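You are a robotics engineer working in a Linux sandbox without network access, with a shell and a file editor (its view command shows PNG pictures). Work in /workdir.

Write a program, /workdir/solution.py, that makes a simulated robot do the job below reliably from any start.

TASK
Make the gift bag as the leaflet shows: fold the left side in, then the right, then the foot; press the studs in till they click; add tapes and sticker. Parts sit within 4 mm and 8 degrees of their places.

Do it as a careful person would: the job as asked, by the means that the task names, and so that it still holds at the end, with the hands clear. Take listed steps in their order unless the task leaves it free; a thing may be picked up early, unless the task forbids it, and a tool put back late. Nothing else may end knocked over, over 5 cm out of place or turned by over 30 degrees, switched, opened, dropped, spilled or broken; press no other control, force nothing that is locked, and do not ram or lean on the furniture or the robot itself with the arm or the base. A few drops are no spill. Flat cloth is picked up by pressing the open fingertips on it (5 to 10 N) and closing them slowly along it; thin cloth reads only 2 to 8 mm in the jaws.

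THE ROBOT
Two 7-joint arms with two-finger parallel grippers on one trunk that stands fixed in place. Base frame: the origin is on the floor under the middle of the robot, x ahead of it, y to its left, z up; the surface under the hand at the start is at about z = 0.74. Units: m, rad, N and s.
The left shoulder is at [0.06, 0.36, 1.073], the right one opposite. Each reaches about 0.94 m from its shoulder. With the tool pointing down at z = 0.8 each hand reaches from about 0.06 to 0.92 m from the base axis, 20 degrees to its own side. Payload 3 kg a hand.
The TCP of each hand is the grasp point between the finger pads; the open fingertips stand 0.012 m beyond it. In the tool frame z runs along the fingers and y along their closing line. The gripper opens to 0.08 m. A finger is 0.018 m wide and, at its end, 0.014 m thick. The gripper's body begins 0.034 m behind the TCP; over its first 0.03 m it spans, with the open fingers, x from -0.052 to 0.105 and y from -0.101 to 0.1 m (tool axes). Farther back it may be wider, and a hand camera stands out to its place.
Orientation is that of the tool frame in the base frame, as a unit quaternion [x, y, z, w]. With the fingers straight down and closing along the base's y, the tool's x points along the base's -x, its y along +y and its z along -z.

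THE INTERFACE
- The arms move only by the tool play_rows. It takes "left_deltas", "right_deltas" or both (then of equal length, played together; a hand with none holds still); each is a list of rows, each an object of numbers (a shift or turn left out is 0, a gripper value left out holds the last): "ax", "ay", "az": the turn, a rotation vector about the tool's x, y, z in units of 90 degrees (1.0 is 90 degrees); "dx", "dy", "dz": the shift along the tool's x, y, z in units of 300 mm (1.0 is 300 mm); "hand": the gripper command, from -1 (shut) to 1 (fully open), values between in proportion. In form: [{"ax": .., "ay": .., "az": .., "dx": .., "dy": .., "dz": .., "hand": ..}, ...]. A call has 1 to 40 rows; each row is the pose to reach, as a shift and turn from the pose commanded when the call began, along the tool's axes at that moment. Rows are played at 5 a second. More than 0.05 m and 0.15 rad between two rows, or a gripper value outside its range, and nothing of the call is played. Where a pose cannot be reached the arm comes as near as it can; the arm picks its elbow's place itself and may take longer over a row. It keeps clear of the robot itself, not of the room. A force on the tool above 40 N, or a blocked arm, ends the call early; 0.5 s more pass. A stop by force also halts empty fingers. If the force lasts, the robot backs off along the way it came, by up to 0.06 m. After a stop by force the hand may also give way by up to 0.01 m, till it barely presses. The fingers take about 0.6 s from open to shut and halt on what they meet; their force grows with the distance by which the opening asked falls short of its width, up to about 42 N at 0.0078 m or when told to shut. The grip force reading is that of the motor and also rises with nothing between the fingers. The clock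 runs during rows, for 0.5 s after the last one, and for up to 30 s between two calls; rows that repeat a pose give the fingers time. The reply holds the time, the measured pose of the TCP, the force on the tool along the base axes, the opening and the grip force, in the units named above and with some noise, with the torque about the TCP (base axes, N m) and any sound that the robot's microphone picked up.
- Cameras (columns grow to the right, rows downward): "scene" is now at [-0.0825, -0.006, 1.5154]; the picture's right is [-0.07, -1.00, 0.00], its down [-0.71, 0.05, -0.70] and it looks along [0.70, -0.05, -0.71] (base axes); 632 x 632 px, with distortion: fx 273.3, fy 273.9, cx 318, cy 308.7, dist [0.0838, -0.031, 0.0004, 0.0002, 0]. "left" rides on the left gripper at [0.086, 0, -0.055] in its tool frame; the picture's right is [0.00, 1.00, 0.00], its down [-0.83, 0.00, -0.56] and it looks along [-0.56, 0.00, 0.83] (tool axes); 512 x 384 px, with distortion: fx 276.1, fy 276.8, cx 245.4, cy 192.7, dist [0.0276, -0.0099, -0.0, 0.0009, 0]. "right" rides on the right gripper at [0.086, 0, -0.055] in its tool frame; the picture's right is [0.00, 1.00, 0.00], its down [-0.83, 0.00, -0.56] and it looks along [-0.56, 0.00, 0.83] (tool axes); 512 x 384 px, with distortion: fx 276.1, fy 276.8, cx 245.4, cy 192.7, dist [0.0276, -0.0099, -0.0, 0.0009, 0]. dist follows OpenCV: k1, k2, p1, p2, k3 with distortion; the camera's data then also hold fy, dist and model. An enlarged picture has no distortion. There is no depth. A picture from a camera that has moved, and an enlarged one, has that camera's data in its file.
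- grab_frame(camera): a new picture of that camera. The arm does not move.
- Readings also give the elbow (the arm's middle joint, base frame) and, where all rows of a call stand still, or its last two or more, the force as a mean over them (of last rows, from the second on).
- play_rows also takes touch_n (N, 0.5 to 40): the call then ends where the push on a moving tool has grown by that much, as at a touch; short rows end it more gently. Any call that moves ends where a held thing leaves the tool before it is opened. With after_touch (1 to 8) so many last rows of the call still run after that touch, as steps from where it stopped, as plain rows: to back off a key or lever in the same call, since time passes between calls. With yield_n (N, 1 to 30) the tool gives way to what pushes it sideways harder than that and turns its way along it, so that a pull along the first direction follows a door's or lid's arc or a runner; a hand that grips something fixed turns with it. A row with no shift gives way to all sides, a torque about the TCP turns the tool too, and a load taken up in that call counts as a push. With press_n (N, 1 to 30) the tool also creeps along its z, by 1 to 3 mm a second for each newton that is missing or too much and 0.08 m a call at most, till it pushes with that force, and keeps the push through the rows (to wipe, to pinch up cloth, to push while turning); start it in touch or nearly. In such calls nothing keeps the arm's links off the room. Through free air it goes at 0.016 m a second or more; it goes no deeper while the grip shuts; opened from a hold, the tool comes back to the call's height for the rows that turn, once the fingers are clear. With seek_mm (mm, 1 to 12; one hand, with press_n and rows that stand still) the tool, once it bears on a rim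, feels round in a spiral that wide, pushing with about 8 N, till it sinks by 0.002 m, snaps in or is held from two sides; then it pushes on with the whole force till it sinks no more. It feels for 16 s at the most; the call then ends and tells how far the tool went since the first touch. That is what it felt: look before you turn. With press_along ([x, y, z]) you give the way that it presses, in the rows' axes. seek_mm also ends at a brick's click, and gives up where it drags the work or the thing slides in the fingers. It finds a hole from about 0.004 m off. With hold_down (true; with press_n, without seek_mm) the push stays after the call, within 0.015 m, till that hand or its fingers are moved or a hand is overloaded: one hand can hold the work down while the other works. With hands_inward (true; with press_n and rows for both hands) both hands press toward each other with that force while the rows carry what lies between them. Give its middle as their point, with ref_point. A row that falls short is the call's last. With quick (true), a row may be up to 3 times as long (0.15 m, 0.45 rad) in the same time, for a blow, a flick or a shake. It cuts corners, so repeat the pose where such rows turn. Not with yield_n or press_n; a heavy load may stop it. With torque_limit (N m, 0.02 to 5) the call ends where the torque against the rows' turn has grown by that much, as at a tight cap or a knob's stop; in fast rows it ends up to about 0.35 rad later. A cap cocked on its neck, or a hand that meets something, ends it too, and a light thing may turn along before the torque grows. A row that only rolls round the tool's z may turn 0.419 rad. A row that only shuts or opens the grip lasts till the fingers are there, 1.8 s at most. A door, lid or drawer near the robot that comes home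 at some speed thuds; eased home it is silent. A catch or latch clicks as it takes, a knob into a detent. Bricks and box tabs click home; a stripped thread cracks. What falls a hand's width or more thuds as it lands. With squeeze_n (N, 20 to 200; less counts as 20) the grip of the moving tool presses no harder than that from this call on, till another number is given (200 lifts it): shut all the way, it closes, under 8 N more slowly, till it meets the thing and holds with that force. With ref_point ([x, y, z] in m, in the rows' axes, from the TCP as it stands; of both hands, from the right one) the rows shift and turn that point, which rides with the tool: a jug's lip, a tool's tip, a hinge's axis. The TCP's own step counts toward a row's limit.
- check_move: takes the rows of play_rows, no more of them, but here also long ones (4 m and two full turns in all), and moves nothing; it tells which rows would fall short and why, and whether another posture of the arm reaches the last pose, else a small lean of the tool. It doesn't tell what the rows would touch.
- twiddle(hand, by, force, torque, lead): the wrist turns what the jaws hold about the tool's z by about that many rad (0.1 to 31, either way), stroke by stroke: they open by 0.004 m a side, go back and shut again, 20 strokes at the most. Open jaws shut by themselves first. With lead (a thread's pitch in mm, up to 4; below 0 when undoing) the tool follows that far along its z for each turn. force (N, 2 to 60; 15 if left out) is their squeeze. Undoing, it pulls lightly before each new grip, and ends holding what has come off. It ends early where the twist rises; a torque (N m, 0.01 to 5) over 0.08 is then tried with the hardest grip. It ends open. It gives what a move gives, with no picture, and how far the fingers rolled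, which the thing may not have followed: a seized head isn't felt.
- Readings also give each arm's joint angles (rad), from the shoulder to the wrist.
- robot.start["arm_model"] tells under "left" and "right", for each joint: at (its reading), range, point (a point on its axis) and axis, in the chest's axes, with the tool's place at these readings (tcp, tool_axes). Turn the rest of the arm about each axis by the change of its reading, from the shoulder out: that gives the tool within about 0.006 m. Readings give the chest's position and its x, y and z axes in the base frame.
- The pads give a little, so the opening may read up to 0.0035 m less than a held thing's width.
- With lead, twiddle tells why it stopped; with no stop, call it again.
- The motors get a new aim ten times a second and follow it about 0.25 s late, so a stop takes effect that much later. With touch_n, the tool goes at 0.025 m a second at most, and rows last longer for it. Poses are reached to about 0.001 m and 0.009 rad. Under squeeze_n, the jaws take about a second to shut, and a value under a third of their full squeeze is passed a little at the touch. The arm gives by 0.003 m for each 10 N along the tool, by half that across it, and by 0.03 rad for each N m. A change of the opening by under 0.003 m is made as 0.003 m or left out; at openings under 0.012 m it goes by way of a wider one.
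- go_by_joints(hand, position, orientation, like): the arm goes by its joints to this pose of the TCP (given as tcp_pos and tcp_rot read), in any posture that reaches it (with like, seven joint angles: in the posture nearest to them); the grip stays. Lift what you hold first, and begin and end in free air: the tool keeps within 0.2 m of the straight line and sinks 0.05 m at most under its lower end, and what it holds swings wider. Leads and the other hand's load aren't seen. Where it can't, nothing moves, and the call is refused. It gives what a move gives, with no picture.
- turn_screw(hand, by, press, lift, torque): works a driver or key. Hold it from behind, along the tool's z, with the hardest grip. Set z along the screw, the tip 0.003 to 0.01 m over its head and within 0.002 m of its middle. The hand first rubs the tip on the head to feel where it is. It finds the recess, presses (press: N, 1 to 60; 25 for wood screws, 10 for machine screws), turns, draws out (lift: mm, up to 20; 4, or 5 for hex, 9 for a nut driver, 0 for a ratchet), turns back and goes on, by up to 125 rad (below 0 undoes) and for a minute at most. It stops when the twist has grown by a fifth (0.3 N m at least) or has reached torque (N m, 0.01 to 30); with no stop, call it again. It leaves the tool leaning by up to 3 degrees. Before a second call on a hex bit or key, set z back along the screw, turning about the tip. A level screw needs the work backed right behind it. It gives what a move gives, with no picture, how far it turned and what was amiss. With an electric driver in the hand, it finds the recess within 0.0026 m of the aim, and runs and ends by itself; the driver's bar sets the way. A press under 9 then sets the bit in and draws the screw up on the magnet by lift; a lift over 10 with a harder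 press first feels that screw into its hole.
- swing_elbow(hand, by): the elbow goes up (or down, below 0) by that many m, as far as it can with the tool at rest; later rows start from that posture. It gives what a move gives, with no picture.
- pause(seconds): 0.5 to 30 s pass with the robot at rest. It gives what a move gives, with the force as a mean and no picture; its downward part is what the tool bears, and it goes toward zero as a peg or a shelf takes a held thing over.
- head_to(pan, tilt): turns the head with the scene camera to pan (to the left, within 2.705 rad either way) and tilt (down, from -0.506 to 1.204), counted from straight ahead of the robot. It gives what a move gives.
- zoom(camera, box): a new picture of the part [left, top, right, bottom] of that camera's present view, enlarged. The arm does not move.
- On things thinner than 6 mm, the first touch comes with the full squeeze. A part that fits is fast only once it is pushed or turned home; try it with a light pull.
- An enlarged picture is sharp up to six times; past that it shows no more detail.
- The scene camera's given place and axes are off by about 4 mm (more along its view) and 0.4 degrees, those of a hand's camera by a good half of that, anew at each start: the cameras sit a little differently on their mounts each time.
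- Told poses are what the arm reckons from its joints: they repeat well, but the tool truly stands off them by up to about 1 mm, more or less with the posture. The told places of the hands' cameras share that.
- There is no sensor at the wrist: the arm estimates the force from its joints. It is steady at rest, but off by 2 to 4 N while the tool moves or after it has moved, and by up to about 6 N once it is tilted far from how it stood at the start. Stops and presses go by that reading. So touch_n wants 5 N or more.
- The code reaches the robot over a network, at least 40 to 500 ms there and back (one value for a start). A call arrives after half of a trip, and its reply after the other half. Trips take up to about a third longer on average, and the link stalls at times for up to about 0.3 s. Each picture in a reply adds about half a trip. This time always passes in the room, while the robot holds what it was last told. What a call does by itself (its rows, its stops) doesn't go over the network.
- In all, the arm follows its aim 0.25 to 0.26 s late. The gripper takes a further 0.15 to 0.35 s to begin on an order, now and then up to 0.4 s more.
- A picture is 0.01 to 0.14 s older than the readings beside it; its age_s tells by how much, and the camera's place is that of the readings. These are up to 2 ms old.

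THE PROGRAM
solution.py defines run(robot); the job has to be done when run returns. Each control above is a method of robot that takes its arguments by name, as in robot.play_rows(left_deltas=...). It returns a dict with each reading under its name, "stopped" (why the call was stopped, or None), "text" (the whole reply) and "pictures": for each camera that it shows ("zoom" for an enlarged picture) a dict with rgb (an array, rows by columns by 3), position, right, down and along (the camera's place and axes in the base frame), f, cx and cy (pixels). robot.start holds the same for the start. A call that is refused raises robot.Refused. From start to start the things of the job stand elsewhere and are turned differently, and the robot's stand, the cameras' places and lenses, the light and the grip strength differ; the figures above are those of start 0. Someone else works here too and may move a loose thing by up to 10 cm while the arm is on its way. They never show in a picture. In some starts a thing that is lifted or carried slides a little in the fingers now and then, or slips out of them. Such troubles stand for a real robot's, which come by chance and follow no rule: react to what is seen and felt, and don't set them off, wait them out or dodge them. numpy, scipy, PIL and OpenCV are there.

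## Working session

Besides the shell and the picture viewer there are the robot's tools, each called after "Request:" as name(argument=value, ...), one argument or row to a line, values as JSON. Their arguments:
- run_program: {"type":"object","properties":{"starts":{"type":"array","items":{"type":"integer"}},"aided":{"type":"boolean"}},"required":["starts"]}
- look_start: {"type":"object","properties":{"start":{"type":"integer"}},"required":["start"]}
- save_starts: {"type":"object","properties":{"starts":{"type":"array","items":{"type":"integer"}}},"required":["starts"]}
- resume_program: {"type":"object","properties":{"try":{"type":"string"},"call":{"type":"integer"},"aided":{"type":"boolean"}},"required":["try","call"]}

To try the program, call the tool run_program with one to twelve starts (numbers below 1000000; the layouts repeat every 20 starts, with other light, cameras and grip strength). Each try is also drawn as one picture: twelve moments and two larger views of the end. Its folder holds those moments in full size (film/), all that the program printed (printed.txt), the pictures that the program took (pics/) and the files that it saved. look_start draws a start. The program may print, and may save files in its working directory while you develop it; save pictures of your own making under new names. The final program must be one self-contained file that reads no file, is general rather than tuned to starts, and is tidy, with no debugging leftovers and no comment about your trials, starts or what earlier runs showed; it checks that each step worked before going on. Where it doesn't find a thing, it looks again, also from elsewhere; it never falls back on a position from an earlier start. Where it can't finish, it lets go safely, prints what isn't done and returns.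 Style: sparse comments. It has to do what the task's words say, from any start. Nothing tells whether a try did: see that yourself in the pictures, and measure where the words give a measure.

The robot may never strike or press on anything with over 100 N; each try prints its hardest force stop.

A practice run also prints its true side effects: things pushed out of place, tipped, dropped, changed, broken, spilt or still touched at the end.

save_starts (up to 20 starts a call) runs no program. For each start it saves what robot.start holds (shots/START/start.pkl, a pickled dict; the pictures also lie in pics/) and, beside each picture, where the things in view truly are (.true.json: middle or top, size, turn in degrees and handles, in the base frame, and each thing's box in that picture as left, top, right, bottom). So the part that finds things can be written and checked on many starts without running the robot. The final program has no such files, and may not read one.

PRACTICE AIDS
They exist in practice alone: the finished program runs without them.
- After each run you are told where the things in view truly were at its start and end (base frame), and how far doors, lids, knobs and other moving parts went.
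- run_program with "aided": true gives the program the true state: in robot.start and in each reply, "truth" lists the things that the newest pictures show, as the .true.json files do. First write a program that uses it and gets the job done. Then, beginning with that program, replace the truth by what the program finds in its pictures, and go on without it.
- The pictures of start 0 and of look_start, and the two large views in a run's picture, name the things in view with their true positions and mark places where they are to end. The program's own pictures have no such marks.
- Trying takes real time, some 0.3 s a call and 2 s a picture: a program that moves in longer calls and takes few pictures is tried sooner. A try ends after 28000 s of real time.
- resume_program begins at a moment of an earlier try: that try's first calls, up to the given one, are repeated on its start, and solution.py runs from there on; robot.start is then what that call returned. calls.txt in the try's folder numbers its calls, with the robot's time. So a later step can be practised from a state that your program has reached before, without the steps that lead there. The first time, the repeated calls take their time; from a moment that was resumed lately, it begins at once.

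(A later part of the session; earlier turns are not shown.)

```bash
cd /workdir; ./build.sh; python3 /tmp/unused.py; awk 'length>120' solution.py | wc -l; grep -nE "truth|open\(|aided|start [0-9]|TODO|debug" solution.py; cat src/20_view.py src/30_sheet.py
```

```text
1842 solution.py
once: ['run', 'numpy', '__add__']
undefined in move {'step', 'width'}
0


# ---------------------------------------------------------------- pictures

def fill_hull(mask, pixels):
    cv2.fillConvexPoly(mask, cv2.convexHull(np.round(pixels * 8).astype(np.int32)), 1, shift=3)


def chroma(rgb):
    """Greenness and warmth; neither changes in a shadow."""
    r, g, b = np.moveaxis(np.log(rgb + 5.0), -1, 0)
    return np.stack([g - (r + b) / 2, (r - b) / 2], -1)


class View:
    """A picture with its camera. Colours are told relative to the table's, as likenesses from 0 to 1."""

    def __init__(self, picture, camera, mount, tint=None):
        self.camera = camera
        self.rgb = np.asarray(picture["rgb"], np.float32)
        self.told = Pose(picture["position"], np.c_[picture["right"], picture["down"], picture["along"]])
        self.focal = np.array([picture["f"], picture.get("fy", picture["f"])])
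        self.centre = np.array([picture["cx"], picture["cy"]]) - 0.5
        self.dist = np.asarray(picture.get("dist", np.zeros(5)), float)
        self.set_mount(mount)
        smooth = cv2.GaussianBlur(self.rgb, (0, 0), 0.7)
        colour, value = chroma(smooth), smooth.max(-1)
        self.tint, level = self._table_colour(colour[::3, ::3], value[::3, ::3], tint)
        self.green, self.warm = np.moveaxis(colour - self.tint, -1, 0).astype(np.float32)
        self.light = (value / level).astype(np.float32)
        self.hidden = np.zeros(value.shape, bool)

    @staticmethod
    def _table_colour(colour, value, tint):
        colour, value = colour[value > 40], value[value > 40]
        if tint is None:
            greenish = colour[(colour[:, 0] > 0.13) & (colour[:, 0] < 0.32) & (np.abs(colour[:, 1]) < 0.3)]
            tint = np.median(greenish, axis=0) if len(greenish) else np.array([0.2, 0.0])
        for _ in range(3):
            near = np.linalg.norm(colour - tint, axis=1) < 0.05
            if near.sum() <= 0.03 * len(near):
                return tint, 0.6 * np.percentile(value, 80) if len(value) else 100.0
            tint = np.median(colour[near], axis=0)
        return tint, np.median(value[near])

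    @cached_property
    def foreign(self):
        return ramp(np.hypot(np.minimum(self.green, 0.6 * self.green), 1.2 * self.warm), 0.06, 0.13)

    @cached_property
    def paper(self):
        return self.foreign * ramp(self.light, 0.3, 0.5)

    @cached_property
    def vivid(self):
        vivid = self.paper * ramp(np.hypot(self.green + 0.16, self.warm - 0.03), 0.15, 0.25)
        return cv2.morphologyEx(vivid, cv2.MORPH_CLOSE, disc(3))

    @cached_property
    def white(self):
        return np.maximum(self.foreign - self.vivid, 0) * ramp(self.light, 0.6, 0.9)

    @cached_property
    def purple(self):
        return ramp(-self.green, 0.25, 0.4) * ramp(0.1 * -self.green - self.warm, 0.0, 0.08)

    @cached_property
    def strip(self):
        """White, purple or a blend of the two, in any light."""
        blend = ramp(-self.green, 0.16, 0.8)
        off = np.hypot(self.green + 0.16 + 0.64 * blend, self.warm - 0.04 + 0.28 * blend)
        return cv2.morphologyEx(1 - ramp(off, 0.13, 0.21), cv2.MORPH_OPEN, disc(5))

    @cached_property
    def wood(self):
        return ramp(self.warm, 0.12, 0.2) * ramp(0.2 - np.abs(self.green + 0.04), 0.0, 0.06)

    @cached_property
    def gold(self):
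        return ramp(self.warm + 0.3 * self.green, 0.4, 0.56) * ramp(self.light, 0.15, 0.3)

    def set_mount(self, mount):
        self.eye = Pose(self.told.world(mount[:3]), self.told.axes @ turn(mount[3:]))

    def project(self, points):
        q = self.eye.local(points)
        x, y = np.clip(np.moveaxis(q[..., :2] / np.maximum(q[..., 2:], 1e-3), -1, 0), -1.7, 1.7)
        k1, k2, p1, p2, k3 = self.dist
        r2 = np.minimum(x * x + y * y, 2.9)
        gain = 1 + r2 * (k1 + r2 * (k2 + r2 * k3))
        return self.centre + self.focal * np.stack([x * gain + 2 * p1 * x * y + p2 * (r2 + 2 * x * x),
                                                    y * gain + 2 * p2 * x * y + p1 * (r2 + 2 * y * y)], -1)

    def rays(self, pixels):
        flat = ((np.reshape(pixels, (-1, 1, 2)) - self.centre) / self.focal).astype(np.float64)
        flat = cv2.undistortPoints(flat, np.eye(3), self.dist)[:, 0]
        return np.c_[flat, np.ones(len(flat))] @ self.eye.axes.T

    def meet(self, rays, z):
        """Where rays from the camera meet a level."""
        return self.eye.at + rays * ((z - self.eye.at[2]) / np.minimum(rays[:, 2:], -1e-3))

    def scale(self, point):
        """Pixels to the metre at a point."""
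        return self.focal[0] / max(self.eye.local(point)[2], 1e-3)

    def shows(self, pixels, margin=3):
        size = np.array(self.hidden.shape[::-1]) - 1
        columns, rows = np.clip(np.round(pixels), 0, size).astype(int).T
        return np.all((pixels >= margin) & (pixels <= size - margin), axis=-1) & ~self.hidden[rows, columns]

    @staticmethod
    def sample(image, pixels):
        pixels = pixels.astype(np.float32)
        return cv2.remap(image.astype(np.float32), pixels[..., 0], pixels[..., 1], cv2.INTER_LINEAR)

    def cover(self, solids, grow=0):
        """The pixels that convex solids, each given by points, cover."""
        mask = np.zeros(self.hidden.shape, np.uint8)
        for points in solids:
            points = points[self.eye.local(points)[:, 2] > 0.02]
            if len(points) > 2:
                fill_hull(mask, self.project(points))
        return cv2.dilate(mask, disc(2 * grow + 1)) > 0

    def normals(self, points, ahead, middles):
        """The pixels of points on outlines, and the normals there that lead away from the middles."""
        pixels = self.project(points)
        normals = (self.project(ahead) - pixels)[:, ::-1] * (1, -1)
        normals /= np.linalg.norm(normals, axis=1, keepdims=True) + 1e-9
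        inward = np.sum(normals * (pixels - self.project(middles)), axis=1, keepdims=True) < 0
        return pixels, np.where(inward, -normals, normals)

    def edges(self, likeness, pixels, normals, reach):
        """Seeks along each outward normal for where `likeness` ends. Gives the spots and which were found."""
        steps = np.arange(-2 * int(reach) - 8, 2 * int(reach) + 9) / 2
        lines = pixels[:, None] + normals[:, None] * steps[:, None]
        sideways = normals[:, None, ::-1] * (1, -1)
        like = sum(self.sample(likeness, lines + k * sideways) for k in (-1, 0, 1)) / 3
        rgb = sum(self.sample(self.rgb, lines + k * sideways) ** 2.2 for k in (-1, 0, 1)) / 3e3
        n = len(steps) - 16
        contrast = sum(like[:, k:k + n] - like[:, 16 - k:16 - k + n] for k in range(7)) / 7
        best = np.argmax(contrast - 0.15 * np.abs(steps[8:-8]) / reach, axis=1)
        rows = np.arange(len(pixels))
        window = rgb[rows[:, None], best[:, None] + np.arange(17)]
        step = window[:, 13:].mean(1) - window[:, :4].mean(1)
        slope = np.maximum(np.einsum("nkc,nc->nk", np.diff(window[:, 2:15], axis=1), step), 0) ** 2 + 1e-6
        offset = steps[best + 8] + slope @ (np.arange(12) - 5.5) / slope.sum(1) / 2
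        found = pixels + normals * offset[:, None]
        return found, (contrast[rows, best] > 0.55) & (np.abs(offset) < reach)

    def misses(self, points, normals, found):
        """By how many pixels points lie beyond the edges that were found for them."""
        return np.sum((self.project(points) - found) * normals, axis=1)

    def edge_miss(self, likeness, points, out):
        """How far beyond some points, in a level direction, the edge of `likeness` runs."""
        miss = 0.0
        for _ in range(2):
            moved = points + out * miss
            pixels, normals = self.normals(moved, moved + 0.001 * np.cross(Z, out), moved - 0.005 * out)
            found, good = self.edges(likeness, pixels, normals, 0.008 * self.scale(moved[0]))
            if good.sum() > 4:
                miss += np.median((self.meet(self.rays(found), moved[0, 2]) - moved)[good] @ out)
        return miss

    def match(self, likeness, solids, centre, yaws, span, cell):
        """Slides the silhouette of some solids over the level of `centre`. Gives the best score, place and yaw."""
        shadows = [[(self.meet(centre + points @ turn(Z * yaw).T - self.eye.at, centre[2]) - centre)[:, :2] / cell
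                    for points in solids] for yaw in yaws]
        half, slide = int(max(np.abs(part).max() for shadow in shadows for part in shadow)) + 6, int(span / cell)
        steps = np.arange(-half - slide, half + slide + 1) * cell
        pixels = self.project(centre + X * steps[None, :, None] + Y * steps[:, None, None])
        like, fits = (self.sample(image * ~self.hidden, pixels) for image in (likeness, 2 * likeness - 1))
        found = []
        for yaw, shadow in zip(yaws, shadows):
            inner = np.zeros((2 * half + 1,) * 2, np.uint8)
            for part in shadow:
                fill_hull(inner, part + half)
            outer, rim = cv2.dilate(inner, disc(9)) - inner, inner - cv2.erode(inner, disc(9))
            scores = (cv2.matchTemplate(fits, np.float32(inner / inner.sum() + rim / rim.sum()) / 2, cv2.TM_CCORR)
                      - cv2.matchTemplate(like, np.float32(outer / outer.sum()), cv2.TM_CCORR))
            _, score, _, spot = cv2.minMaxLoc(scores)
            found.append((score, centre + np.r_[np.array(spot) - slide, 0] * cell, yaw))
        return max(found, key=lambda item: item[0])

    def find(self, likeness, solids, centre, yaw, span, swing, cell):
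        """Matches coarsely, then finely. Gives the score and the pose."""
        for coarse in (3, 1):
            step = np.clip(1.5 * coarse * cell / np.abs(np.vstack(solids)[:, :2]).max(), 0.01, 0.15)
            yaws = yaw + step * np.arange(-round(swing / step), round(swing / step) + 1)
            score, centre, yaw = self.match(likeness, solids, centre, yaws, span, coarse * cell)
            span, swing = 16 * cell, 2 * step
        return score, Pose(centre, turn(Z * yaw))


# ---------------------------------------------------------------- the sheet

class Sheet:
    """The panel's middle (top face), its yaw and the three flaps' angles."""

    PANEL = np.array([(-HALF_U, -HALF_V), (HALF_U, -HALF_V), (HALF_U, HALF_V), (-HALF_U, HALF_V)])
    WING = np.array([(0, 0.0023 - HALF_V), (SIDE, 0.0023 - HALF_V), (SIDE, HALF_V), (0, HALF_V)])
    TAPERED = np.array([(0, -HALF_U), (FOOT, FOOT_TAPER - HALF_U), (FOOT, HALF_U - FOOT_TAPER), (0, HALF_U)])
    OUTLINES = (WING * (1, -1), WING, TAPERED, PANEL)

    def __init__(self, state):
        self.state = np.array(state, float)
        self.centre, self.yaw, self.angles = self.state[:3], self.state[3], self.state[4:]
        self.u, self.v = heading(self.yaw), heading(self.yaw + np.pi / 2)

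    def at(self, u, v, height=0.0):
        return self.centre + self.u * u + self.v * v + Z * height

    def local(self, points):
        return (points - self.centre) @ np.c_[self.u, self.v, Z]

    def moved(self, centre, yaw):
        return Sheet(np.r_[centre, yaw, self.angles])

    def bent(self, flap, angle):
        state = self.state.copy()
        state[4 + flap] = angle
        return Sheet(state)

    def hinge(self, flap):
        """The middle of a flap's fold line and the level direction in which the open flap points."""
        out = (-self.u, self.u, -self.v)[flap]
        return self.centre + out * (HALF_V if flap == FOOT_FLAP else HALF_U) + Z * HINGE_RISE[flap], out

    def frames(self):
        """Origin and axes of the left, right and foot flap and of the panel; the last axis leaves the inner face."""
        frames = []
        for flap, angle in enumerate(self.angles):
            origin, out = self.hinge(flap)
            normal = Z * np.cos(angle) - out * np.sin(angle)
            frames.append([origin - HINGE_RISE[flap] * normal, out * np.cos(angle) + Z * np.sin(angle),
                           (-out[1], out[0], 0.0), normal])
        return np.array(frames + [[self.centre, self.u, self.v, Z]])

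    def points(self, faces, spots):
        frames = self.frames()[faces]
        return frames[..., 0, :] + frames[..., 1, :] * spots[..., :1] + frames[..., 2, :] * spots[..., 1:]

    def inner_corners(self, share):
        """The corners of a rectangle that spans that share of the panel."""
        return self.points(PANEL_FACE, share * self.PANEL)

    def faces(self):
        return [self.points(k, outline) for k, outline in enumerate(self.OUTLINES)]

    def boxes(self):
        return [Box(Pose(frame[0], frame[1:].T), np.r_[outline.min(0), 0], np.r_[outline.max(0), 0])
                for frame, outline in zip(self.frames(), self.OUTLINES)]

    def blocks(self, eye, rays):
        """Which rays from an eye meet the sheet."""
        met = np.zeros(len(rays), bool)
        for frame, outline in zip(self.frames(), self.OUTLINES):
            start, ways = (eye - frame[0]) @ frame[1:].T, rays @ frame[1:].T
            met |= depth_in(outline, start - ways * start[2] / (ways[:, 2:] + 1e-12)) > 0
        return met

    def agreement(self, view):
        """The area (m2) in which the view shows the pale inside or the vivid print as this state would."""
        faces, frames = self.faces(), self.frames()
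        gain = np.zeros(view.hidden.shape, np.float32)
        for k in (PANEL_FACE, LEFT_FLAP, RIGHT_FLAP, FOOT_FLAP):
            inner = (view.eye.at - frames[k, 0]) @ frames[k, 3] > 0
            mask = view.cover([faces[k]]) & ~view.hidden
            gain[mask] = 2 * view.paper[mask] - view.vivid[mask] - 1 if inner else 2 * view.vivid[mask] - 1
        return gain.sum() / view.scale(self.centre) ** 2

    def outline(self, view, reach):
        """Finds the silhouette in a view: faces, spots on them, normals and pixels, and how many were sought."""
        faces, spots, ahead = [], [], []
        for k, corners in enumerate(self.OUTLINES):
            for a, b in zip(corners, np.roll(corners, -1, axis=0)):
                for s in np.arange(0.004, np.linalg.norm(b - a) - 0.003, 0.004):
                    faces.append(k)
                    spots.append(a + unit(b - a) * s)
                    ahead.append(a + unit(b - a) * (s + 0.001))
        faces, spots, ahead, middles = np.array(faces), np.array(spots), np.array(ahead), np.mean(self.faces(), axis=1)
        pixels, normals = view.normals(self.points(faces, spots), self.points(faces, ahead), middles[faces])
        scale = view.scale(self.centre)
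        keep = view.shows(pixels, 6) & view.shows(pixels + 3 * normals, 3)
        for gap in (0.3, 2.0, 2.0 + 0.003 * scale):
            keep &= ~self.blocks(view.eye.at, view.rays(pixels + normals * gap))
        faces, spots, pixels, normals = faces[keep], spots[keep], pixels[keep], normals[keep]
        if not keep.any():
            return faces, spots, normals, pixels, 0
        found, good = view.edges(view.paper, pixels, normals, max(reach * scale, 2.5))
        good &= view.shows(found, 5)
        return faces[good], spots[good], normals[good], found[good], len(good)


def outline_misses(view, sheet, marks, shift=0.0):
    faces, spots, normals, found, _ = marks
    return view.misses(sheet.points(faces, spots) + shift, normals, found) / view.scale(sheet.centre)


def fit_sheet(views, sheet, reaches=(0.012, 0.005, 0.0025)):
    """Fits the sheet's silhouette to the views. Gives the sheet and the share of its outline that was seen."""
    prior, scaled = sheet.state, np.zeros(7)
    slack = np.r_[0.01, 0.01, 0.0001, 0.1, 0.06, 0.06, 0.08]

    def misses(scaled):
        trial = Sheet(prior + scaled * slack)
        return np.concatenate([outline_misses(view, trial, mark) for view, mark in zip(views, marks)])

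    for reach in reaches:
        marks = [Sheet(prior + scaled * slack).outline(view, reach) for view in views]
        if sum(len(mark[0]) for mark in marks) < 15:
            return sheet, 0.0
        scaled = solve(lambda x: misses(x) / 0.0015, scaled, reach / 0.006)
    state = prior + scaled * slack
    state[4:] = np.clip(state[4:], 0.0, np.pi)
    return Sheet(state), np.sum(np.abs(misses(scaled)) < 0.0013) / sum(mark[4] for mark in marks)


def read_angle(view, sheet, flap):
    """The sheet with that flap at the angle which a view agrees with best."""
    trials = [sheet.bent(flap, angle) for angle in rad(np.r_[10:130:10, 130:181:4])]
    return max(trials, key=lambda trial: trial.agreement(view))


def foot_angle(views, sheet):
    """The angle at which two views show the same print on the foot's outer face, or None."""
    spots = grid(np.linspace(0.012, FOOT - 0.003, 14), np.linspace(-0.07, 0.07, 80))

    def likeness(angle):
        points = sheet.bent(FOOT_FLAP, angle).points(FOOT_FLAP, spots)
        prints = [view.sample(np.dstack([view.green, view.warm]), view.project(points)[None])[0] for view in views]
        return unit((prints[0] - prints[0].mean(0)).ravel()) @ unit((prints[1] - prints[1].mean(0)).ravel())

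    angle = max(rad(np.arange(80, 181, 2)), key=likeness)
    return angle if likeness(angle) > 0.6 else None


def find_sheet(view, guesses, span, swing):
    """Looks for the sheet round some guesses. Gives it with the share of its outline that was seen."""
    found = []
    for guess in guesses:
        solids = guess.moved(np.zeros(3), 0.0).faces()
        yaws = guess.yaw + np.arange(-swing, swing + 0.01, 0.08)
        _, centre, yaw = view.match(view.paper, solids, guess.centre, yaws, span, 0.005)
        _, centre, yaw = view.match(view.paper, solids, centre, yaw + np.linspace(-0.09, 0.09, 7), 0.03, 0.003)
        found.append(fit_sheet([view], guess.moved(centre, yaw)))
    return max(found, key=lambda item: item[0].agreement(view) + 0.01 * item[1])


# ---------------------------------------------------------------- the cameras' seats

CAMERA = Pose((0.086, 0, -0.055), np.c_[(0, 1, 0), (-0.8265, 0, -0.5629), (-0.5629, 0, 0.8265)])
HAND_SLACK = (0.002, 0.002, 0.003, 0.004, 0.004, 0.004)
HEAD_SLACK = (0.004, 0.004, 0.012, 0.007, 0.007, 0.007)
# Edges of a wide open finger's pad that its camera sees, in the tool's axes.
PAD_EDGES = np.array([[(8.32, 41.53, 9.13), (8.7, 49.73, 8.97)],
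                      [(8.7, 49.73, 8.97), (8.99, 49.63, -7.98)],
                      [(8.03, 47.64, -7.51), (-8.09, 48.13, -7.05)],
                      [(-8.09, 48.13, -7.05), (-8.33, 41.06, -6.68)]]) / 1000


def pad_marks(view, reach):
    """Points on the finger pads' outlines, with their normals and the pixels where they were found."""
    edges = view.told.world(CAMERA.local(np.stack([PAD_EDGES, PAD_EDGES * (1, -1, 1)])))
    starts, ends = edges[:, :, :1], edges[:, :, 1:]
    points = (starts + (ends - starts) * np.linspace(0.22, 0.78, 5)[:, None]).reshape(-1, 3)
    middles = np.repeat(edges.mean((1, 2)), 20, axis=0)
    pixels, normals = view.normals(points, np.repeat(ends.reshape(-1, 3), 5, axis=0), middles)
    level = np.median(view.sample(view.light, view.project(0.7 * middles + 0.3 * points)[None]))
    found, good = view.edges(1 - ramp(view.light / max(level, 0.02), 1.3, 1.7), pixels, normals, reach)
    return points[good], normals[good], found[good]


def fit_mounts(views, sheet):
    """Finds how each camera sits, from the sheet's outline and the open fingers. Gives mounts, sheet and shares."""
    cameras = sorted({view.camera for view in views})
    slack = np.concatenate([(0.01, 0.01, 0.003, 0.1, 0.06, 0.06, 0.08)] + [np.full(3 * len(views), 0.0005)]
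                           + [HEAD_SLACK if name == "scene" else HAND_SLACK for name in cameras])

    def apply(scaled):
        x = scaled * slack
        mounts = dict(zip(cameras, x[7 + 3 * len(views):].reshape(-1, 6)))
        for view in views:
            view.set_mount(mounts[view.camera])
        return mounts, Sheet(sheet.state + x[:7]), x[7:7 + 3 * len(views)].reshape(-1, 3)

    def misses(scaled):
        _, trial, shifts = apply(scaled)
        return np.concatenate(
            [outline_misses(view, trial, mark, shift) / 0.0009 for view, mark, shift in zip(views, marks, shifts)]
            + [view.misses(*mark) / 0.7 for view, mark in pads])

    scaled = np.zeros(len(slack))
    for reach, pad_reach, width in ((0.016, 0, 6.0), (0.007, 0, 2.0), (0.004, 9, 4.0), (0.003, 3, 1.0)):
        _, fitted, _ = apply(scaled)
        marks = [fitted.outline(view, reach) for view in views]
        pads = [(view, pad_marks(view, pad_reach)) for view in views if pad_reach and view.camera != "scene"]
        scaled = solve(misses, scaled, width, 3)
    mounts, fitted, shifts = apply(scaled)
    shares = [np.sum(np.abs(outline_misses(view, fitted, mark, shift)) < 0.0013) / max(mark[4], 1)
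              for view, mark, shift in zip(views, marks, shifts)]
    return mounts, fitted, shares
```

Request:
run_program(
  starts=[200,201,202,203,204,205,206,207,208,209],
  aided=false,
)

```text
start 200: the program ran to its end; ended at 775 s after 467 calls; force stops 0; side effects: none; picture: runs/134_start200/film.png
truly, at the start (base frame, m): printed sheet middle [0.708, 0.084, 0.74], turned -99.0 degrees; white tape strip middle [0.639, -0.302, 0.785], turned -66.0 degrees; white tape strip middle [0.694, -0.278, 0.785], turned -66.0 degrees; purple sticker middle [0.753, -0.25, 0.786], turned -66.0 degrees; gold press stud middle [0.689, 0.266, 0.747], turned 38.0 degrees; gold press stud middle [0.815, 0.303, 0.747], turned 67.0 degrees; gold press stud middle [0.645, 0.16, 0.748], turned -151.0 degrees; stud holder middle [0.718, 0.34, 0.748], turned -90.0 degrees; printed sheet left flap middle [0.728, 0.206, 0.756], turned to 19.7 degrees (shut 180.0, open 0.0); tape strip holder middle [0.707, -0.294, 0.762], turned -66.0 degrees; printed sheet foot flap middle [0.581, 0.104, 0.751], turned to 32.0 degrees (shut 180.0, open 0.0); printed sheet right flap middle [0.69, -0.039, 0.756], turned to 19.7 degrees (shut 180.0, open 0.0)
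truly, at the end (base frame, m): printed sheet middle [0.674, -0.023, 0.74], turned -90.0 degrees; white tape strip middle [0.754, -0.023, 0.744], turned -89.0 degrees; white tape strip middle [0.64, -0.023, 0.744], turned -90.0 degrees; purple sticker middle [0.697, -0.022, 0.744], turned -89.0 degrees; gold press stud middle [0.585, -0.024, 0.749], turned 38.0 degrees; gold press stud middle [0.585, 0.031, 0.749], turned 69.0 degrees; gold press stud middle [0.585, -0.079, 0.749], turned 134.0 degrees; bagged purple dress middle [0.304, -0.764, 0.845], turned 90.0 degrees
truly, parts that move: printed sheet left flap turns from 180 (shut) to 0 (open) degrees: 19.7 at the start, 19.7 to 180.3 on the way, 179.6 at the end; printed sheet foot flap turns from 180 (shut) to 0 (open) degrees: 32 at the start, 32 to 180.3 on the way, 179.6 at the end; printed sheet right flap turns from 180 (shut) to 0 (open) degrees: 19.7 at the start, 19.3 to 180.3 on the way, 179.7 at the end
The gift bag is made.

start 201: the program ran to its end; ended at 988 s after 529 calls; force stops 0; side effects: none; picture: runs/134_start201/film.png
truly, at the start (base frame, m): printed sheet middle [0.478, -0.086, 0.74], turned -92.0 degrees; white tape strip middle [0.453, -0.358, 0.785], turned -90.0 degrees; white tape strip middle [0.513, -0.357, 0.785], turned -90.0 degrees; purple sticker middle [0.578, -0.355, 0.786], turned -90.0 degrees; gold press stud middle [0.383, 0.183, 0.747], turned -115.0 degrees; gold press stud middle [0.465, -0.026, 0.748], turned 18.0 degrees; gold press stud middle [0.351, 0.065, 0.747], turned -162.0 degrees; printed sheet right flap middle [0.475, -0.21, 0.756], turned to 19.7 degrees (shut 180.0, open 0.0); tape strip holder middle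 [0.518, -0.377, 0.762], turned -90.0 degrees; leaflet middle [0.723, -0.071, 0.873], turned -90.0 degrees; printed sheet left flap middle [0.484, 0.037, 0.756], turned to 19.7 degrees (shut 180.0, open 0.0); printed sheet foot flap middle [0.35, -0.082, 0.751], turned to 32.0 degrees (shut 180.0, open 0.0); stud holder middle [0.468, 0.19, 0.748], turned -90.0 degrees
truly, at the end (base frame, m): printed sheet middle [0.48, 0.01, 0.74], turned -93.0 degrees; white tape strip middle [0.453, -0.358, 0.785], turned -90.0 degrees; white tape strip middle [0.513, -0.357, 0.785], turned -90.0 degrees; purple sticker middle [0.578, -0.355, 0.786], turned -90.0 degrees; gold press stud middle [0.394, 0.069, 0.749], turned 63.0 degrees; gold press stud middle [0.391, 0.015, 0.749], turned -165.0 degrees; tape strip holder middle [0.518, -0.377, 0.762], turned -90.0 degrees; box lid middle [0.63, 0.82, 0.897], turned -90.0 degrees
truly, parts that move: printed sheet right flap turns from 180 (shut) to 0 (open) degrees: 19.7 at the start, 19.7 to 180.3 on the way, 179.7 at the end; printed sheet left flap turns from 180 (shut) to 0 (open) degrees: 19.7 at the start, 19.2 to 180.3 on the way, 179.6 at the end; printed sheet foot flap turns from 180 (shut) to 0 (open) degrees: 32 at the start, 32 to 180.3 on the way, 179.6 at the end
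setting stud 1: the stud has gone
setting stud 3: the stud isn't to be seen there
setting stud 3: the stud isn't to be seen there
setting stud 3: the stud isn't to be seen there
setting stud 3: the stud isn't to be seen there
setting stud 3: the stud isn't to be seen there
setting stud 3: the stud isn't to be seen there
Not done: setting stud 3; laying the first tape; smoothing the first tape; laying the second tape; smoothing the second tape; laying the sticker; smoothing the sticker; leaving the bag on the table

start 202: the program ran to its end; ended at 915 s after 478 calls; force stops 0; side effects: none; picture: runs/134_start202/film.png
truly, at the start (base frame, m): printed sheet middle [0.427, -0.11, 0.74], turned -109.0 degrees; white tape strip middle [0.34, -0.448, 0.785], turned -74.0 degrees; white tape strip middle [0.398, -0.432, 0.785], turned -74.0 degrees; purple sticker middle [0.46, -0.412, 0.786], turned -74.0 degrees; gold press stud middle [0.49, 0.142, 0.747], turned -99.0 degrees; gold press stud middle [0.439, -0.093, 0.748], turned 32.0 degrees; gold press stud middle [0.521, -0.063, 0.748], turned -70.0 degrees; tape strip holder middle [0.408, -0.449, 0.762], turned -74.0 degrees; printed sheet left flap middle [0.468, 0.007, 0.756], turned to 19.5 degrees (shut 180.0, open 0.0); printed sheet right flap middle [0.388, -0.227, 0.756], turned to 19.5 degrees (shut 180.0, open 0.0); stud holder middle [0.418, 0.19, 0.748], turned -90.0 degrees; leaflet middle [0.685, -0.097, 0.873], turned -92.0 degrees; printed sheet foot flap middle [0.306, -0.068, 0.751], turned to 32.0 degrees (shut 180.0, open 0.0)
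truly, at the end (base frame, m): printed sheet middle [0.452, -0.056, 0.74], turned -88.0 degrees; white tape strip middle [0.532, -0.052, 0.744], turned -88.0 degrees; white tape strip middle [0.417, -0.057, 0.744], turned -88.0 degrees; purple sticker middle [0.475, -0.056, 0.744], turned -88.0 degrees; gold press stud middle [0.363, -0.059, 0.749], turned 103.0 degrees; gold press stud middle [0.361, -0.004, 0.749], turned 33.0 degrees; gold press stud middle [0.365, -0.114, 0.749], turned 68.0 degrees; tape strip holder middle [0.408, -0.449, 0.762], turned -74.0 degrees; box lid middle [0.58, 0.82, 0.897], turned -90.0 degrees
truly, parts that move: printed sheet left flap turns from 180 (shut) to 0 (open) degrees: 19.5 at the start, 14.1 to 180.3 on the way, 179.6 at the end; printed sheet right flap turns from 180 (shut) to 0 (open) degrees: 19.5 at the start, 18.5 to 180.3 on the way, 179.7 at the end; printed sheet foot flap turns from 180 (shut) to 0 (open) degrees: 32 at the start, 32 to 180.3 on the way, 179.6 at the end
setting stud 1: the fingers missed the stud
The gift bag is made.

start 203: the program ran to its end; ended at 882 s after 504 calls; force stops 0; side effects: none; picture: runs/134_start203/film.png
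truly, at the start (base frame, m): printed sheet middle [0.49, 0.015, 0.74], turned -109.0 degrees; white tape strip middle [0.368, -0.167, 0.785], turned -102.0 degrees; white tape strip middle [0.426, -0.18, 0.785], turned -102.0 degrees; purple sticker middle [0.49, -0.191, 0.786], turned -102.0 degrees; gold press stud middle [0.36, 0.357, 0.747], turned 167.0 degrees; stud holder middle [0.468, 0.29, 0.748], turned -90.0 degrees; tape strip holder middle [0.427, -0.2, 0.762], turned -102.0 degrees; printed sheet left flap middle [0.532, 0.131, 0.756], turned to 19.7 degrees (shut 180.0, open 0.0); printed sheet right flap middle [0.45, -0.102, 0.756], turned to 19.7 degrees (shut 180.0, open 0.0); leaflet middle [0.736, 0.011, 0.873], turned -90.0 degrees; printed sheet foot flap middle [0.369, 0.058, 0.751], turned to 32.0 degrees (shut 180.0, open 0.0)
truly, at the end (base frame, m): printed sheet middle [0.5, 0.083, 0.74], turned -91.0 degrees; white tape strip middle [0.466, 0.084, 0.744], turned -92.0 degrees; white tape strip middle [0.581, 0.082, 0.744], turned -92.0 degrees; purple sticker middle [0.522, 0.084, 0.744], turned -91.0 degrees; gold press stud middle [0.411, 0.085, 0.749], turned 30.0 degrees; gold press stud middle [0.41, 0.03, 0.749], turned 170.0 degrees; gold press stud middle [0.412, 0.14, 0.749], turned 79.0 degrees; stud holder middle [0.468, 0.29, 0.748], turned -90.0 degrees; tape strip holder middle [0.427, -0.2, 0.762], turned -102.0 degrees
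truly, parts that move: printed sheet left flap turns from 180 (shut) to 0 (open) degrees: 19.7 at the start, 17.9 to 180.3 on the way, 179.6 at the end; printed sheet right flap turns from 180 (shut) to 0 (open) degrees: 19.7 at the start, 19.7 to 180.3 on the way, 179.7 at the end; printed sheet foot flap turns from 180 (shut) to 0 (open) degrees: 32 at the start, 32 to 180.3 on the way, 179.6 at the end
folding the left side: the stud isn't to be seen there
The gift bag is made.

start 204: the program ran to its end; ended at 672 s after 443 calls; force stops 0; side effects: none; picture: runs/134_start204/film.png
truly, at the start (base frame, m): printed sheet middle [0.562, 0.043, 0.74], turned -88.0 degrees; white tape strip middle [0.464, -0.299, 0.785], turned -120.0 degrees; white tape strip middle [0.516, -0.329, 0.785], turned -120.0 degrees; purple sticker middle [0.573, -0.36, 0.786], turned -120.0 degrees; gold press stud middle [0.484, 0.315, 0.747], turned 121.0 degrees; gold press stud middle [0.643, 0.352, 0.747], turned 152.0 degrees; gold press stud middle [0.661, 0.234, 0.747], turned -44.0 degrees; printed sheet right flap middle [0.569, -0.081, 0.756], turned to 19.7 degrees (shut 180.0, open 0.0); tape strip holder middle [0.51, -0.349, 0.762], turned -120.0 degrees; stud holder middle [0.568, 0.29, 0.748], turned -90.0 degrees; leaflet middle [0.826, -0.001, 0.873], turned -90.0 degrees; printed sheet left flap middle [0.559, 0.166, 0.756], turned to 19.7 degrees (shut 180.0, open 0.0); printed sheet foot flap middle [0.435, 0.038, 0.751], turned to 32.0 degrees (shut 180.0, open 0.0)
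truly, at the end (base frame, m): printed sheet middle [0.566, 0.046, 0.74], turned -88.0 degrees; white tape strip middle [0.531, 0.046, 0.744], turned -88.0 degrees; white tape strip middle [0.647, 0.05, 0.744], turned -88.0 degrees; purple sticker middle [0.589, 0.048, 0.744], turned -87.0 degrees; gold press stud middle [0.477, 0.043, 0.749], turned 131.0 degrees; gold press stud middle [0.475, 0.098, 0.749], turned 102.0 degrees; gold press stud middle [0.479, -0.012, 0.749], turned 34.0 degrees; tape strip holder middle [0.51, -0.349, 0.762], turned -120.0 degrees; stud holder middle [0.568, 0.29, 0.748], turned -90.0 degrees
truly, parts that move: printed sheet right flap turns from 180 (shut) to 0 (open) degrees: 19.7 at the start, 19.7 to 180.3 on the way, 179.7 at the end; printed sheet left flap turns from 180 (shut) to 0 (open) degrees: 19.7 at the start, 19.7 to 180.3 on the way, 179.6 at the end; printed sheet foot flap turns from 180 (shut) to 0 (open) degrees: 32 at the start, 32 to 180.3 on the way, 179.6 at the end
setting stud 2: the stud has gone
The gift bag is made.

start 205: the program ran to its end; ended at 763 s after 416 calls; force stops 0; side effects: none; picture: runs/134_start205/film.png
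truly, at the start (base frame, m): printed sheet middle [0.414, 0.028, 0.74], turned -110.0 degrees; white tape strip middle [0.368, -0.285, 0.785], turned -121.0 degrees; white tape strip middle [0.42, -0.316, 0.785], turned -121.0 degrees; purple sticker middle [0.477, -0.347, 0.786], turned -121.0 degrees; gold press stud middle [0.486, 0.223, 0.747], turned -7.0 degrees; gold press stud middle [0.314, 0.187, 0.747], turned -20.0 degrees; gold press stud middle [0.348, 0.225, 0.747], turned 177.0 degrees; stud holder middle [0.418, 0.29, 0.748], turned -90.0 degrees; printed sheet left flap middle [0.458, 0.143, 0.756], turned to 19.7 degrees (shut 180.0, open 0.0); leaflet middle [0.681, 0.124, 0.873], turned -92.0 degrees; tape strip holder middle [0.414, -0.335, 0.762], turned -121.0 degrees; printed sheet foot flap middle [0.294, 0.072, 0.751], turned to 32.0 degrees (shut 180.0, open 0.0); printed sheet right flap middle [0.373, -0.089, 0.756], turned to 19.7 degrees (shut 180.0, open 0.0)
truly, at the end (base frame, m): printed sheet middle [0.438, 0.075, 0.74], turned -91.0 degrees; white tape strip middle [0.402, 0.076, 0.744], turned -91.0 degrees; white tape strip middle [0.517, 0.074, 0.744], turned -91.0 degrees; purple sticker middle [0.461, 0.076, 0.744], turned -91.0 degrees; gold press stud middle [0.349, 0.131, 0.749], turned -9.0 degrees; gold press stud middle [0.348, 0.021, 0.749], turned -21.0 degrees; gold press stud middle [0.349, 0.076, 0.749], turned 176.0 degrees; tape strip holder middle [0.414, -0.335, 0.762], turned -121.0 degrees; stud holder middle [0.418, 0.29, 0.748], turned -90.0 degrees
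truly, parts that move: printed sheet left flap turns from 180 (shut) to 0 (open) degrees: 19.7 at the start, 19.7 to 180.3 on the way, 179.6 at the end; printed sheet foot flap turns from 180 (shut) to 0 (open) degrees: 32 at the start, 32 to 180.3 on the way, 179.6 at the end; printed sheet right flap turns from 180 (shut) to 0 (open) degrees: 19.7 at the start, 18.9 to 180.3 on the way, 179.7 at the end
The gift bag is made.

start 206: the program ran to its end; ended at 708 s after 462 calls; force stops 0; side effects: none; picture: runs/134_start206/film.png
truly, at the start (base frame, m): printed sheet middle [0.457, -0.036, 0.74], turned -64.0 degrees; white tape strip middle [0.488, -0.333, 0.785], turned -124.0 degrees; white tape strip middle [0.538, -0.367, 0.785], turned -124.0 degrees; purple sticker middle [0.593, -0.402, 0.786], turned -124.0 degrees; gold press stud middle [0.593, 0.283, 0.747], turned -99.0 degrees; leaflet middle [0.73, -0.039, 0.873], turned -89.0 degrees; tape strip holder middle [0.531, -0.386, 0.762], turned -124.0 degrees; printed sheet right flap middle [0.512, -0.147, 0.756], turned to 19.7 degrees (shut 180.0, open 0.0); stud holder middle [0.468, 0.24, 0.748], turned -90.0 degrees; printed sheet left flap middle [0.404, 0.076, 0.756], turned to 19.7 degrees (shut 180.0, open 0.0); printed sheet foot flap middle [0.342, -0.092, 0.751], turned to 32.0 degrees (shut 180.0, open 0.0)
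truly, at the end (base frame, m): printed sheet middle [0.494, 0.006, 0.74], turned -93.0 degrees; white tape strip middle [0.46, 0.008, 0.744], turned -93.0 degrees; white tape strip middle [0.574, 0.001, 0.744], turned -93.0 degrees; purple sticker middle [0.518, 0.005, 0.744], turned -93.0 degrees; gold press stud middle [0.408, 0.065, 0.749], turned -19.0 degrees; gold press stud middle [0.403, -0.045, 0.749], turned -169.0 degrees; gold press stud middle [0.406, 0.01, 0.749], turned -40.0 degrees; tape strip holder middle [0.531, -0.386, 0.762], turned -124.0 degrees; stud holder middle [0.468, 0.24, 0.748], turned -90.0 degrees
truly, parts that move: printed sheet right flap turns from 180 (shut) to 0 (open) degrees: 19.7 at the start, 19.7 to 180.3 on the way, 179.7 at the end; printed sheet left flap turns from 180 (shut) to 0 (open) degrees: 19.7 at the start, 17.9 to 180.3 on the way, 179.6 at the end; printed sheet foot flap turns from 180 (shut) to 0 (open) degrees: 32 at the start, 32 to 180.3 on the way, 179.6 at the end
setting stud 3: the stud doesn't stand in its socket
The gift bag is made.

start 207: the program ran to its end; ended at 670 s after 458 calls; force stops 0; side effects: none; picture: runs/134_start207/film.png
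truly, at the start (base frame, m): printed sheet middle [0.399, 0.01, 0.74], turned -73.0 degrees; white tape strip middle [0.407, -0.236, 0.785], turned -95.0 degrees; white tape strip middle [0.467, -0.241, 0.785], turned -95.0 degrees; purple sticker middle [0.532, -0.244, 0.786], turned -95.0 degrees; gold press stud middle [0.475, 0.347, 0.747], turned -107.0 degrees; leaflet middle [0.682, 0.01, 0.873], turned -90.0 degrees; printed sheet right flap middle [0.437, -0.108, 0.756], turned to 19.7 degrees (shut 180.0, open 0.0); tape strip holder middle [0.47, -0.261, 0.762], turned -95.0 degrees; stud holder middle [0.418, 0.29, 0.748], turned -90.0 degrees; printed sheet foot flap middle [0.277, -0.027, 0.751], turned to 32.0 degrees (shut 180.0, open 0.0); printed sheet left flap middle [0.365, 0.129, 0.756], turned to 19.7 degrees (shut 180.0, open 0.0)
truly, at the end (base frame, m): printed sheet middle [0.441, 0.058, 0.74], turned -87.0 degrees; white tape strip middle [0.522, 0.062, 0.744], turned -87.0 degrees; white tape strip middle [0.409, 0.056, 0.744], turned -87.0 degrees; purple sticker middle [0.466, 0.059, 0.744], turned -88.0 degrees; gold press stud middle [0.355, -0.002, 0.749], turned -132.0 degrees; gold press stud middle [0.352, 0.053, 0.749], turned -60.0 degrees; gold press stud middle [0.349, 0.108, 0.749], turned -104.0 degrees; stud holder middle [0.418, 0.29, 0.748], turned -90.0 degrees; tape strip holder middle [0.47, -0.261, 0.762], turned -95.0 degrees
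truly, parts that move: printed sheet right flap turns from 180 (shut) to 0 (open) degrees: 19.7 at the start, 19.7 to 180.3 on the way, 179.7 at the end; printed sheet foot flap turns from 180 (shut) to 0 (open) degrees: 32 at the start, 32 to 180.3 on the way, 179.6 at the end; printed sheet left flap turns from 180 (shut) to 0 (open) degrees: 19.7 at the start, 18.8 to 180.3 on the way, 179.6 at the end
The gift bag is made.

start 208: the program ran to its end; ended at 889 s after 578 calls; force stops 0; side effects: none; picture: runs/134_start208/film.png
truly, at the start (base frame, m): printed sheet middle [0.715, 0.027, 0.74], turned 85.0 degrees; white tape strip middle [0.631, -0.319, 0.785], turned -129.0 degrees; white tape strip middle [0.678, -0.357, 0.785], turned -129.0 degrees; purple sticker middle [0.73, -0.396, 0.786], turned -129.0 degrees; gold press stud middle [0.767, 0.328, 0.747], turned -34.0 degrees; gold press stud middle [0.831, 0.284, 0.747], turned 145.0 degrees; gold press stud middle [0.837, 0.244, 0.747], turned 92.0 degrees; stud holder middle [0.718, 0.24, 0.748], turned -90.0 degrees; printed sheet right flap middle [0.725, 0.15, 0.756], turned to 19.5 degrees (shut 180.0, open 0.0); printed sheet left flap middle [0.703, -0.096, 0.756], turned to 19.5 degrees (shut 180.0, open 0.0); tape strip holder middle [0.669, -0.376, 0.762], turned -129.0 degrees
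truly, at the end (base frame, m): printed sheet middle [0.668, -0.008, 0.74], turned -88.0 degrees; white tape strip middle [0.747, -0.005, 0.744], turned -88.0 degrees; white tape strip middle [0.633, -0.008, 0.744], turned -88.0 degrees; purple sticker middle [0.69, -0.007, 0.744], turned -88.0 degrees; gold press stud middle [0.577, 0.044, 0.749], turned -32.0 degrees; gold press stud middle [0.581, -0.066, 0.749], turned 147.0 degrees; gold press stud middle [0.579, -0.011, 0.749], turned 87.0 degrees; tape strip holder middle [0.669, -0.376, 0.762], turned -129.0 degrees
truly, parts that move: printed sheet right flap turns from 180 (shut) to 0 (open) degrees: 19.5 at the start, 18 to 180.3 on the way, 179.7 at the end; printed sheet left flap turns from 180 (shut) to 0 (open) degrees: 19.5 at the start, 17.9 to 180.3 on the way, 179.6 at the end; printed sheet foot flap turns from 180 (shut) to 0 (open) degrees: 32 at the start, 32 to 180.3 on the way, 179.6 at the end
The gift bag is made.

start 209: the program ran to its end; ended at 672 s after 417 calls; force stops 0; side effects: none; picture: runs/134_start209/film.png
truly, at the start (base frame, m): printed sheet middle [0.415, -0.027, 0.74], turned -89.0 degrees; white tape strip middle [0.445, -0.32, 0.785], turned -104.0 degrees; white tape strip middle [0.504, -0.334, 0.785], turned -104.0 degrees; purple sticker middle [0.567, -0.348, 0.786], turned -104.0 degrees; gold press stud middle [0.459, -0.019, 0.748], turned -160.0 degrees; gold press stud middle [0.46, 0.029, 0.748], turned -147.0 degrees; stud holder middle [0.418, 0.29, 0.748], turned -90.0 degrees; printed sheet left flap middle [0.414, 0.096, 0.756], turned to 19.7 degrees (shut 180.0, open 0.0); leaflet middle [0.678, 0.041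, 0.873], turned -86.0 degrees; printed sheet right flap middle [0.419, -0.151, 0.756], turned to 19.7 degrees (shut 180.0, open 0.0); tape strip holder middle [0.504, -0.355, 0.762], turned -104.0 degrees; printed sheet foot flap middle [0.287, -0.03, 0.751], turned to 32.0 degrees (shut 180.0, open 0.0)
truly, at the end (base frame, m): printed sheet middle [0.414, 0.019, 0.74], turned -90.0 degrees; white tape strip middle [0.375, 0.033, 0.743], turned -105.0 degrees; white tape strip middle [0.494, 0.021, 0.743], turned -89.0 degrees; purple sticker middle [0.437, 0.02, 0.744], turned -90.0 degrees; gold press stud middle [0.325, -0.036, 0.749], turned -45.0 degrees; gold press stud middle [0.325, 0.074, 0.749], turned -148.0 degrees; gold press stud middle [0.325, 0.019, 0.749], turned 147.0 degrees; tape strip holder middle [0.504, -0.355, 0.762], turned -104.0 degrees; stud holder middle [0.418, 0.29, 0.748], turned -90.0 degrees
truly, parts that move: printed sheet left flap turns from 180 (shut) to 0 (open) degrees: 19.7 at the start, 19.7 to 180.3 on the way, 179.8 at the end; printed sheet right flap turns from 180 (shut) to 0 (open) degrees: 19.7 at the start, 19.7 to 180.3 on the way, 180.1 at the end; printed sheet foot flap turns from 180 (shut) to 0 (open) degrees: 32 at the start, 32 to 180.3 on the way, 179.6 at the end
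Not done: the first tape lies 15 mm and 14 degrees off
```

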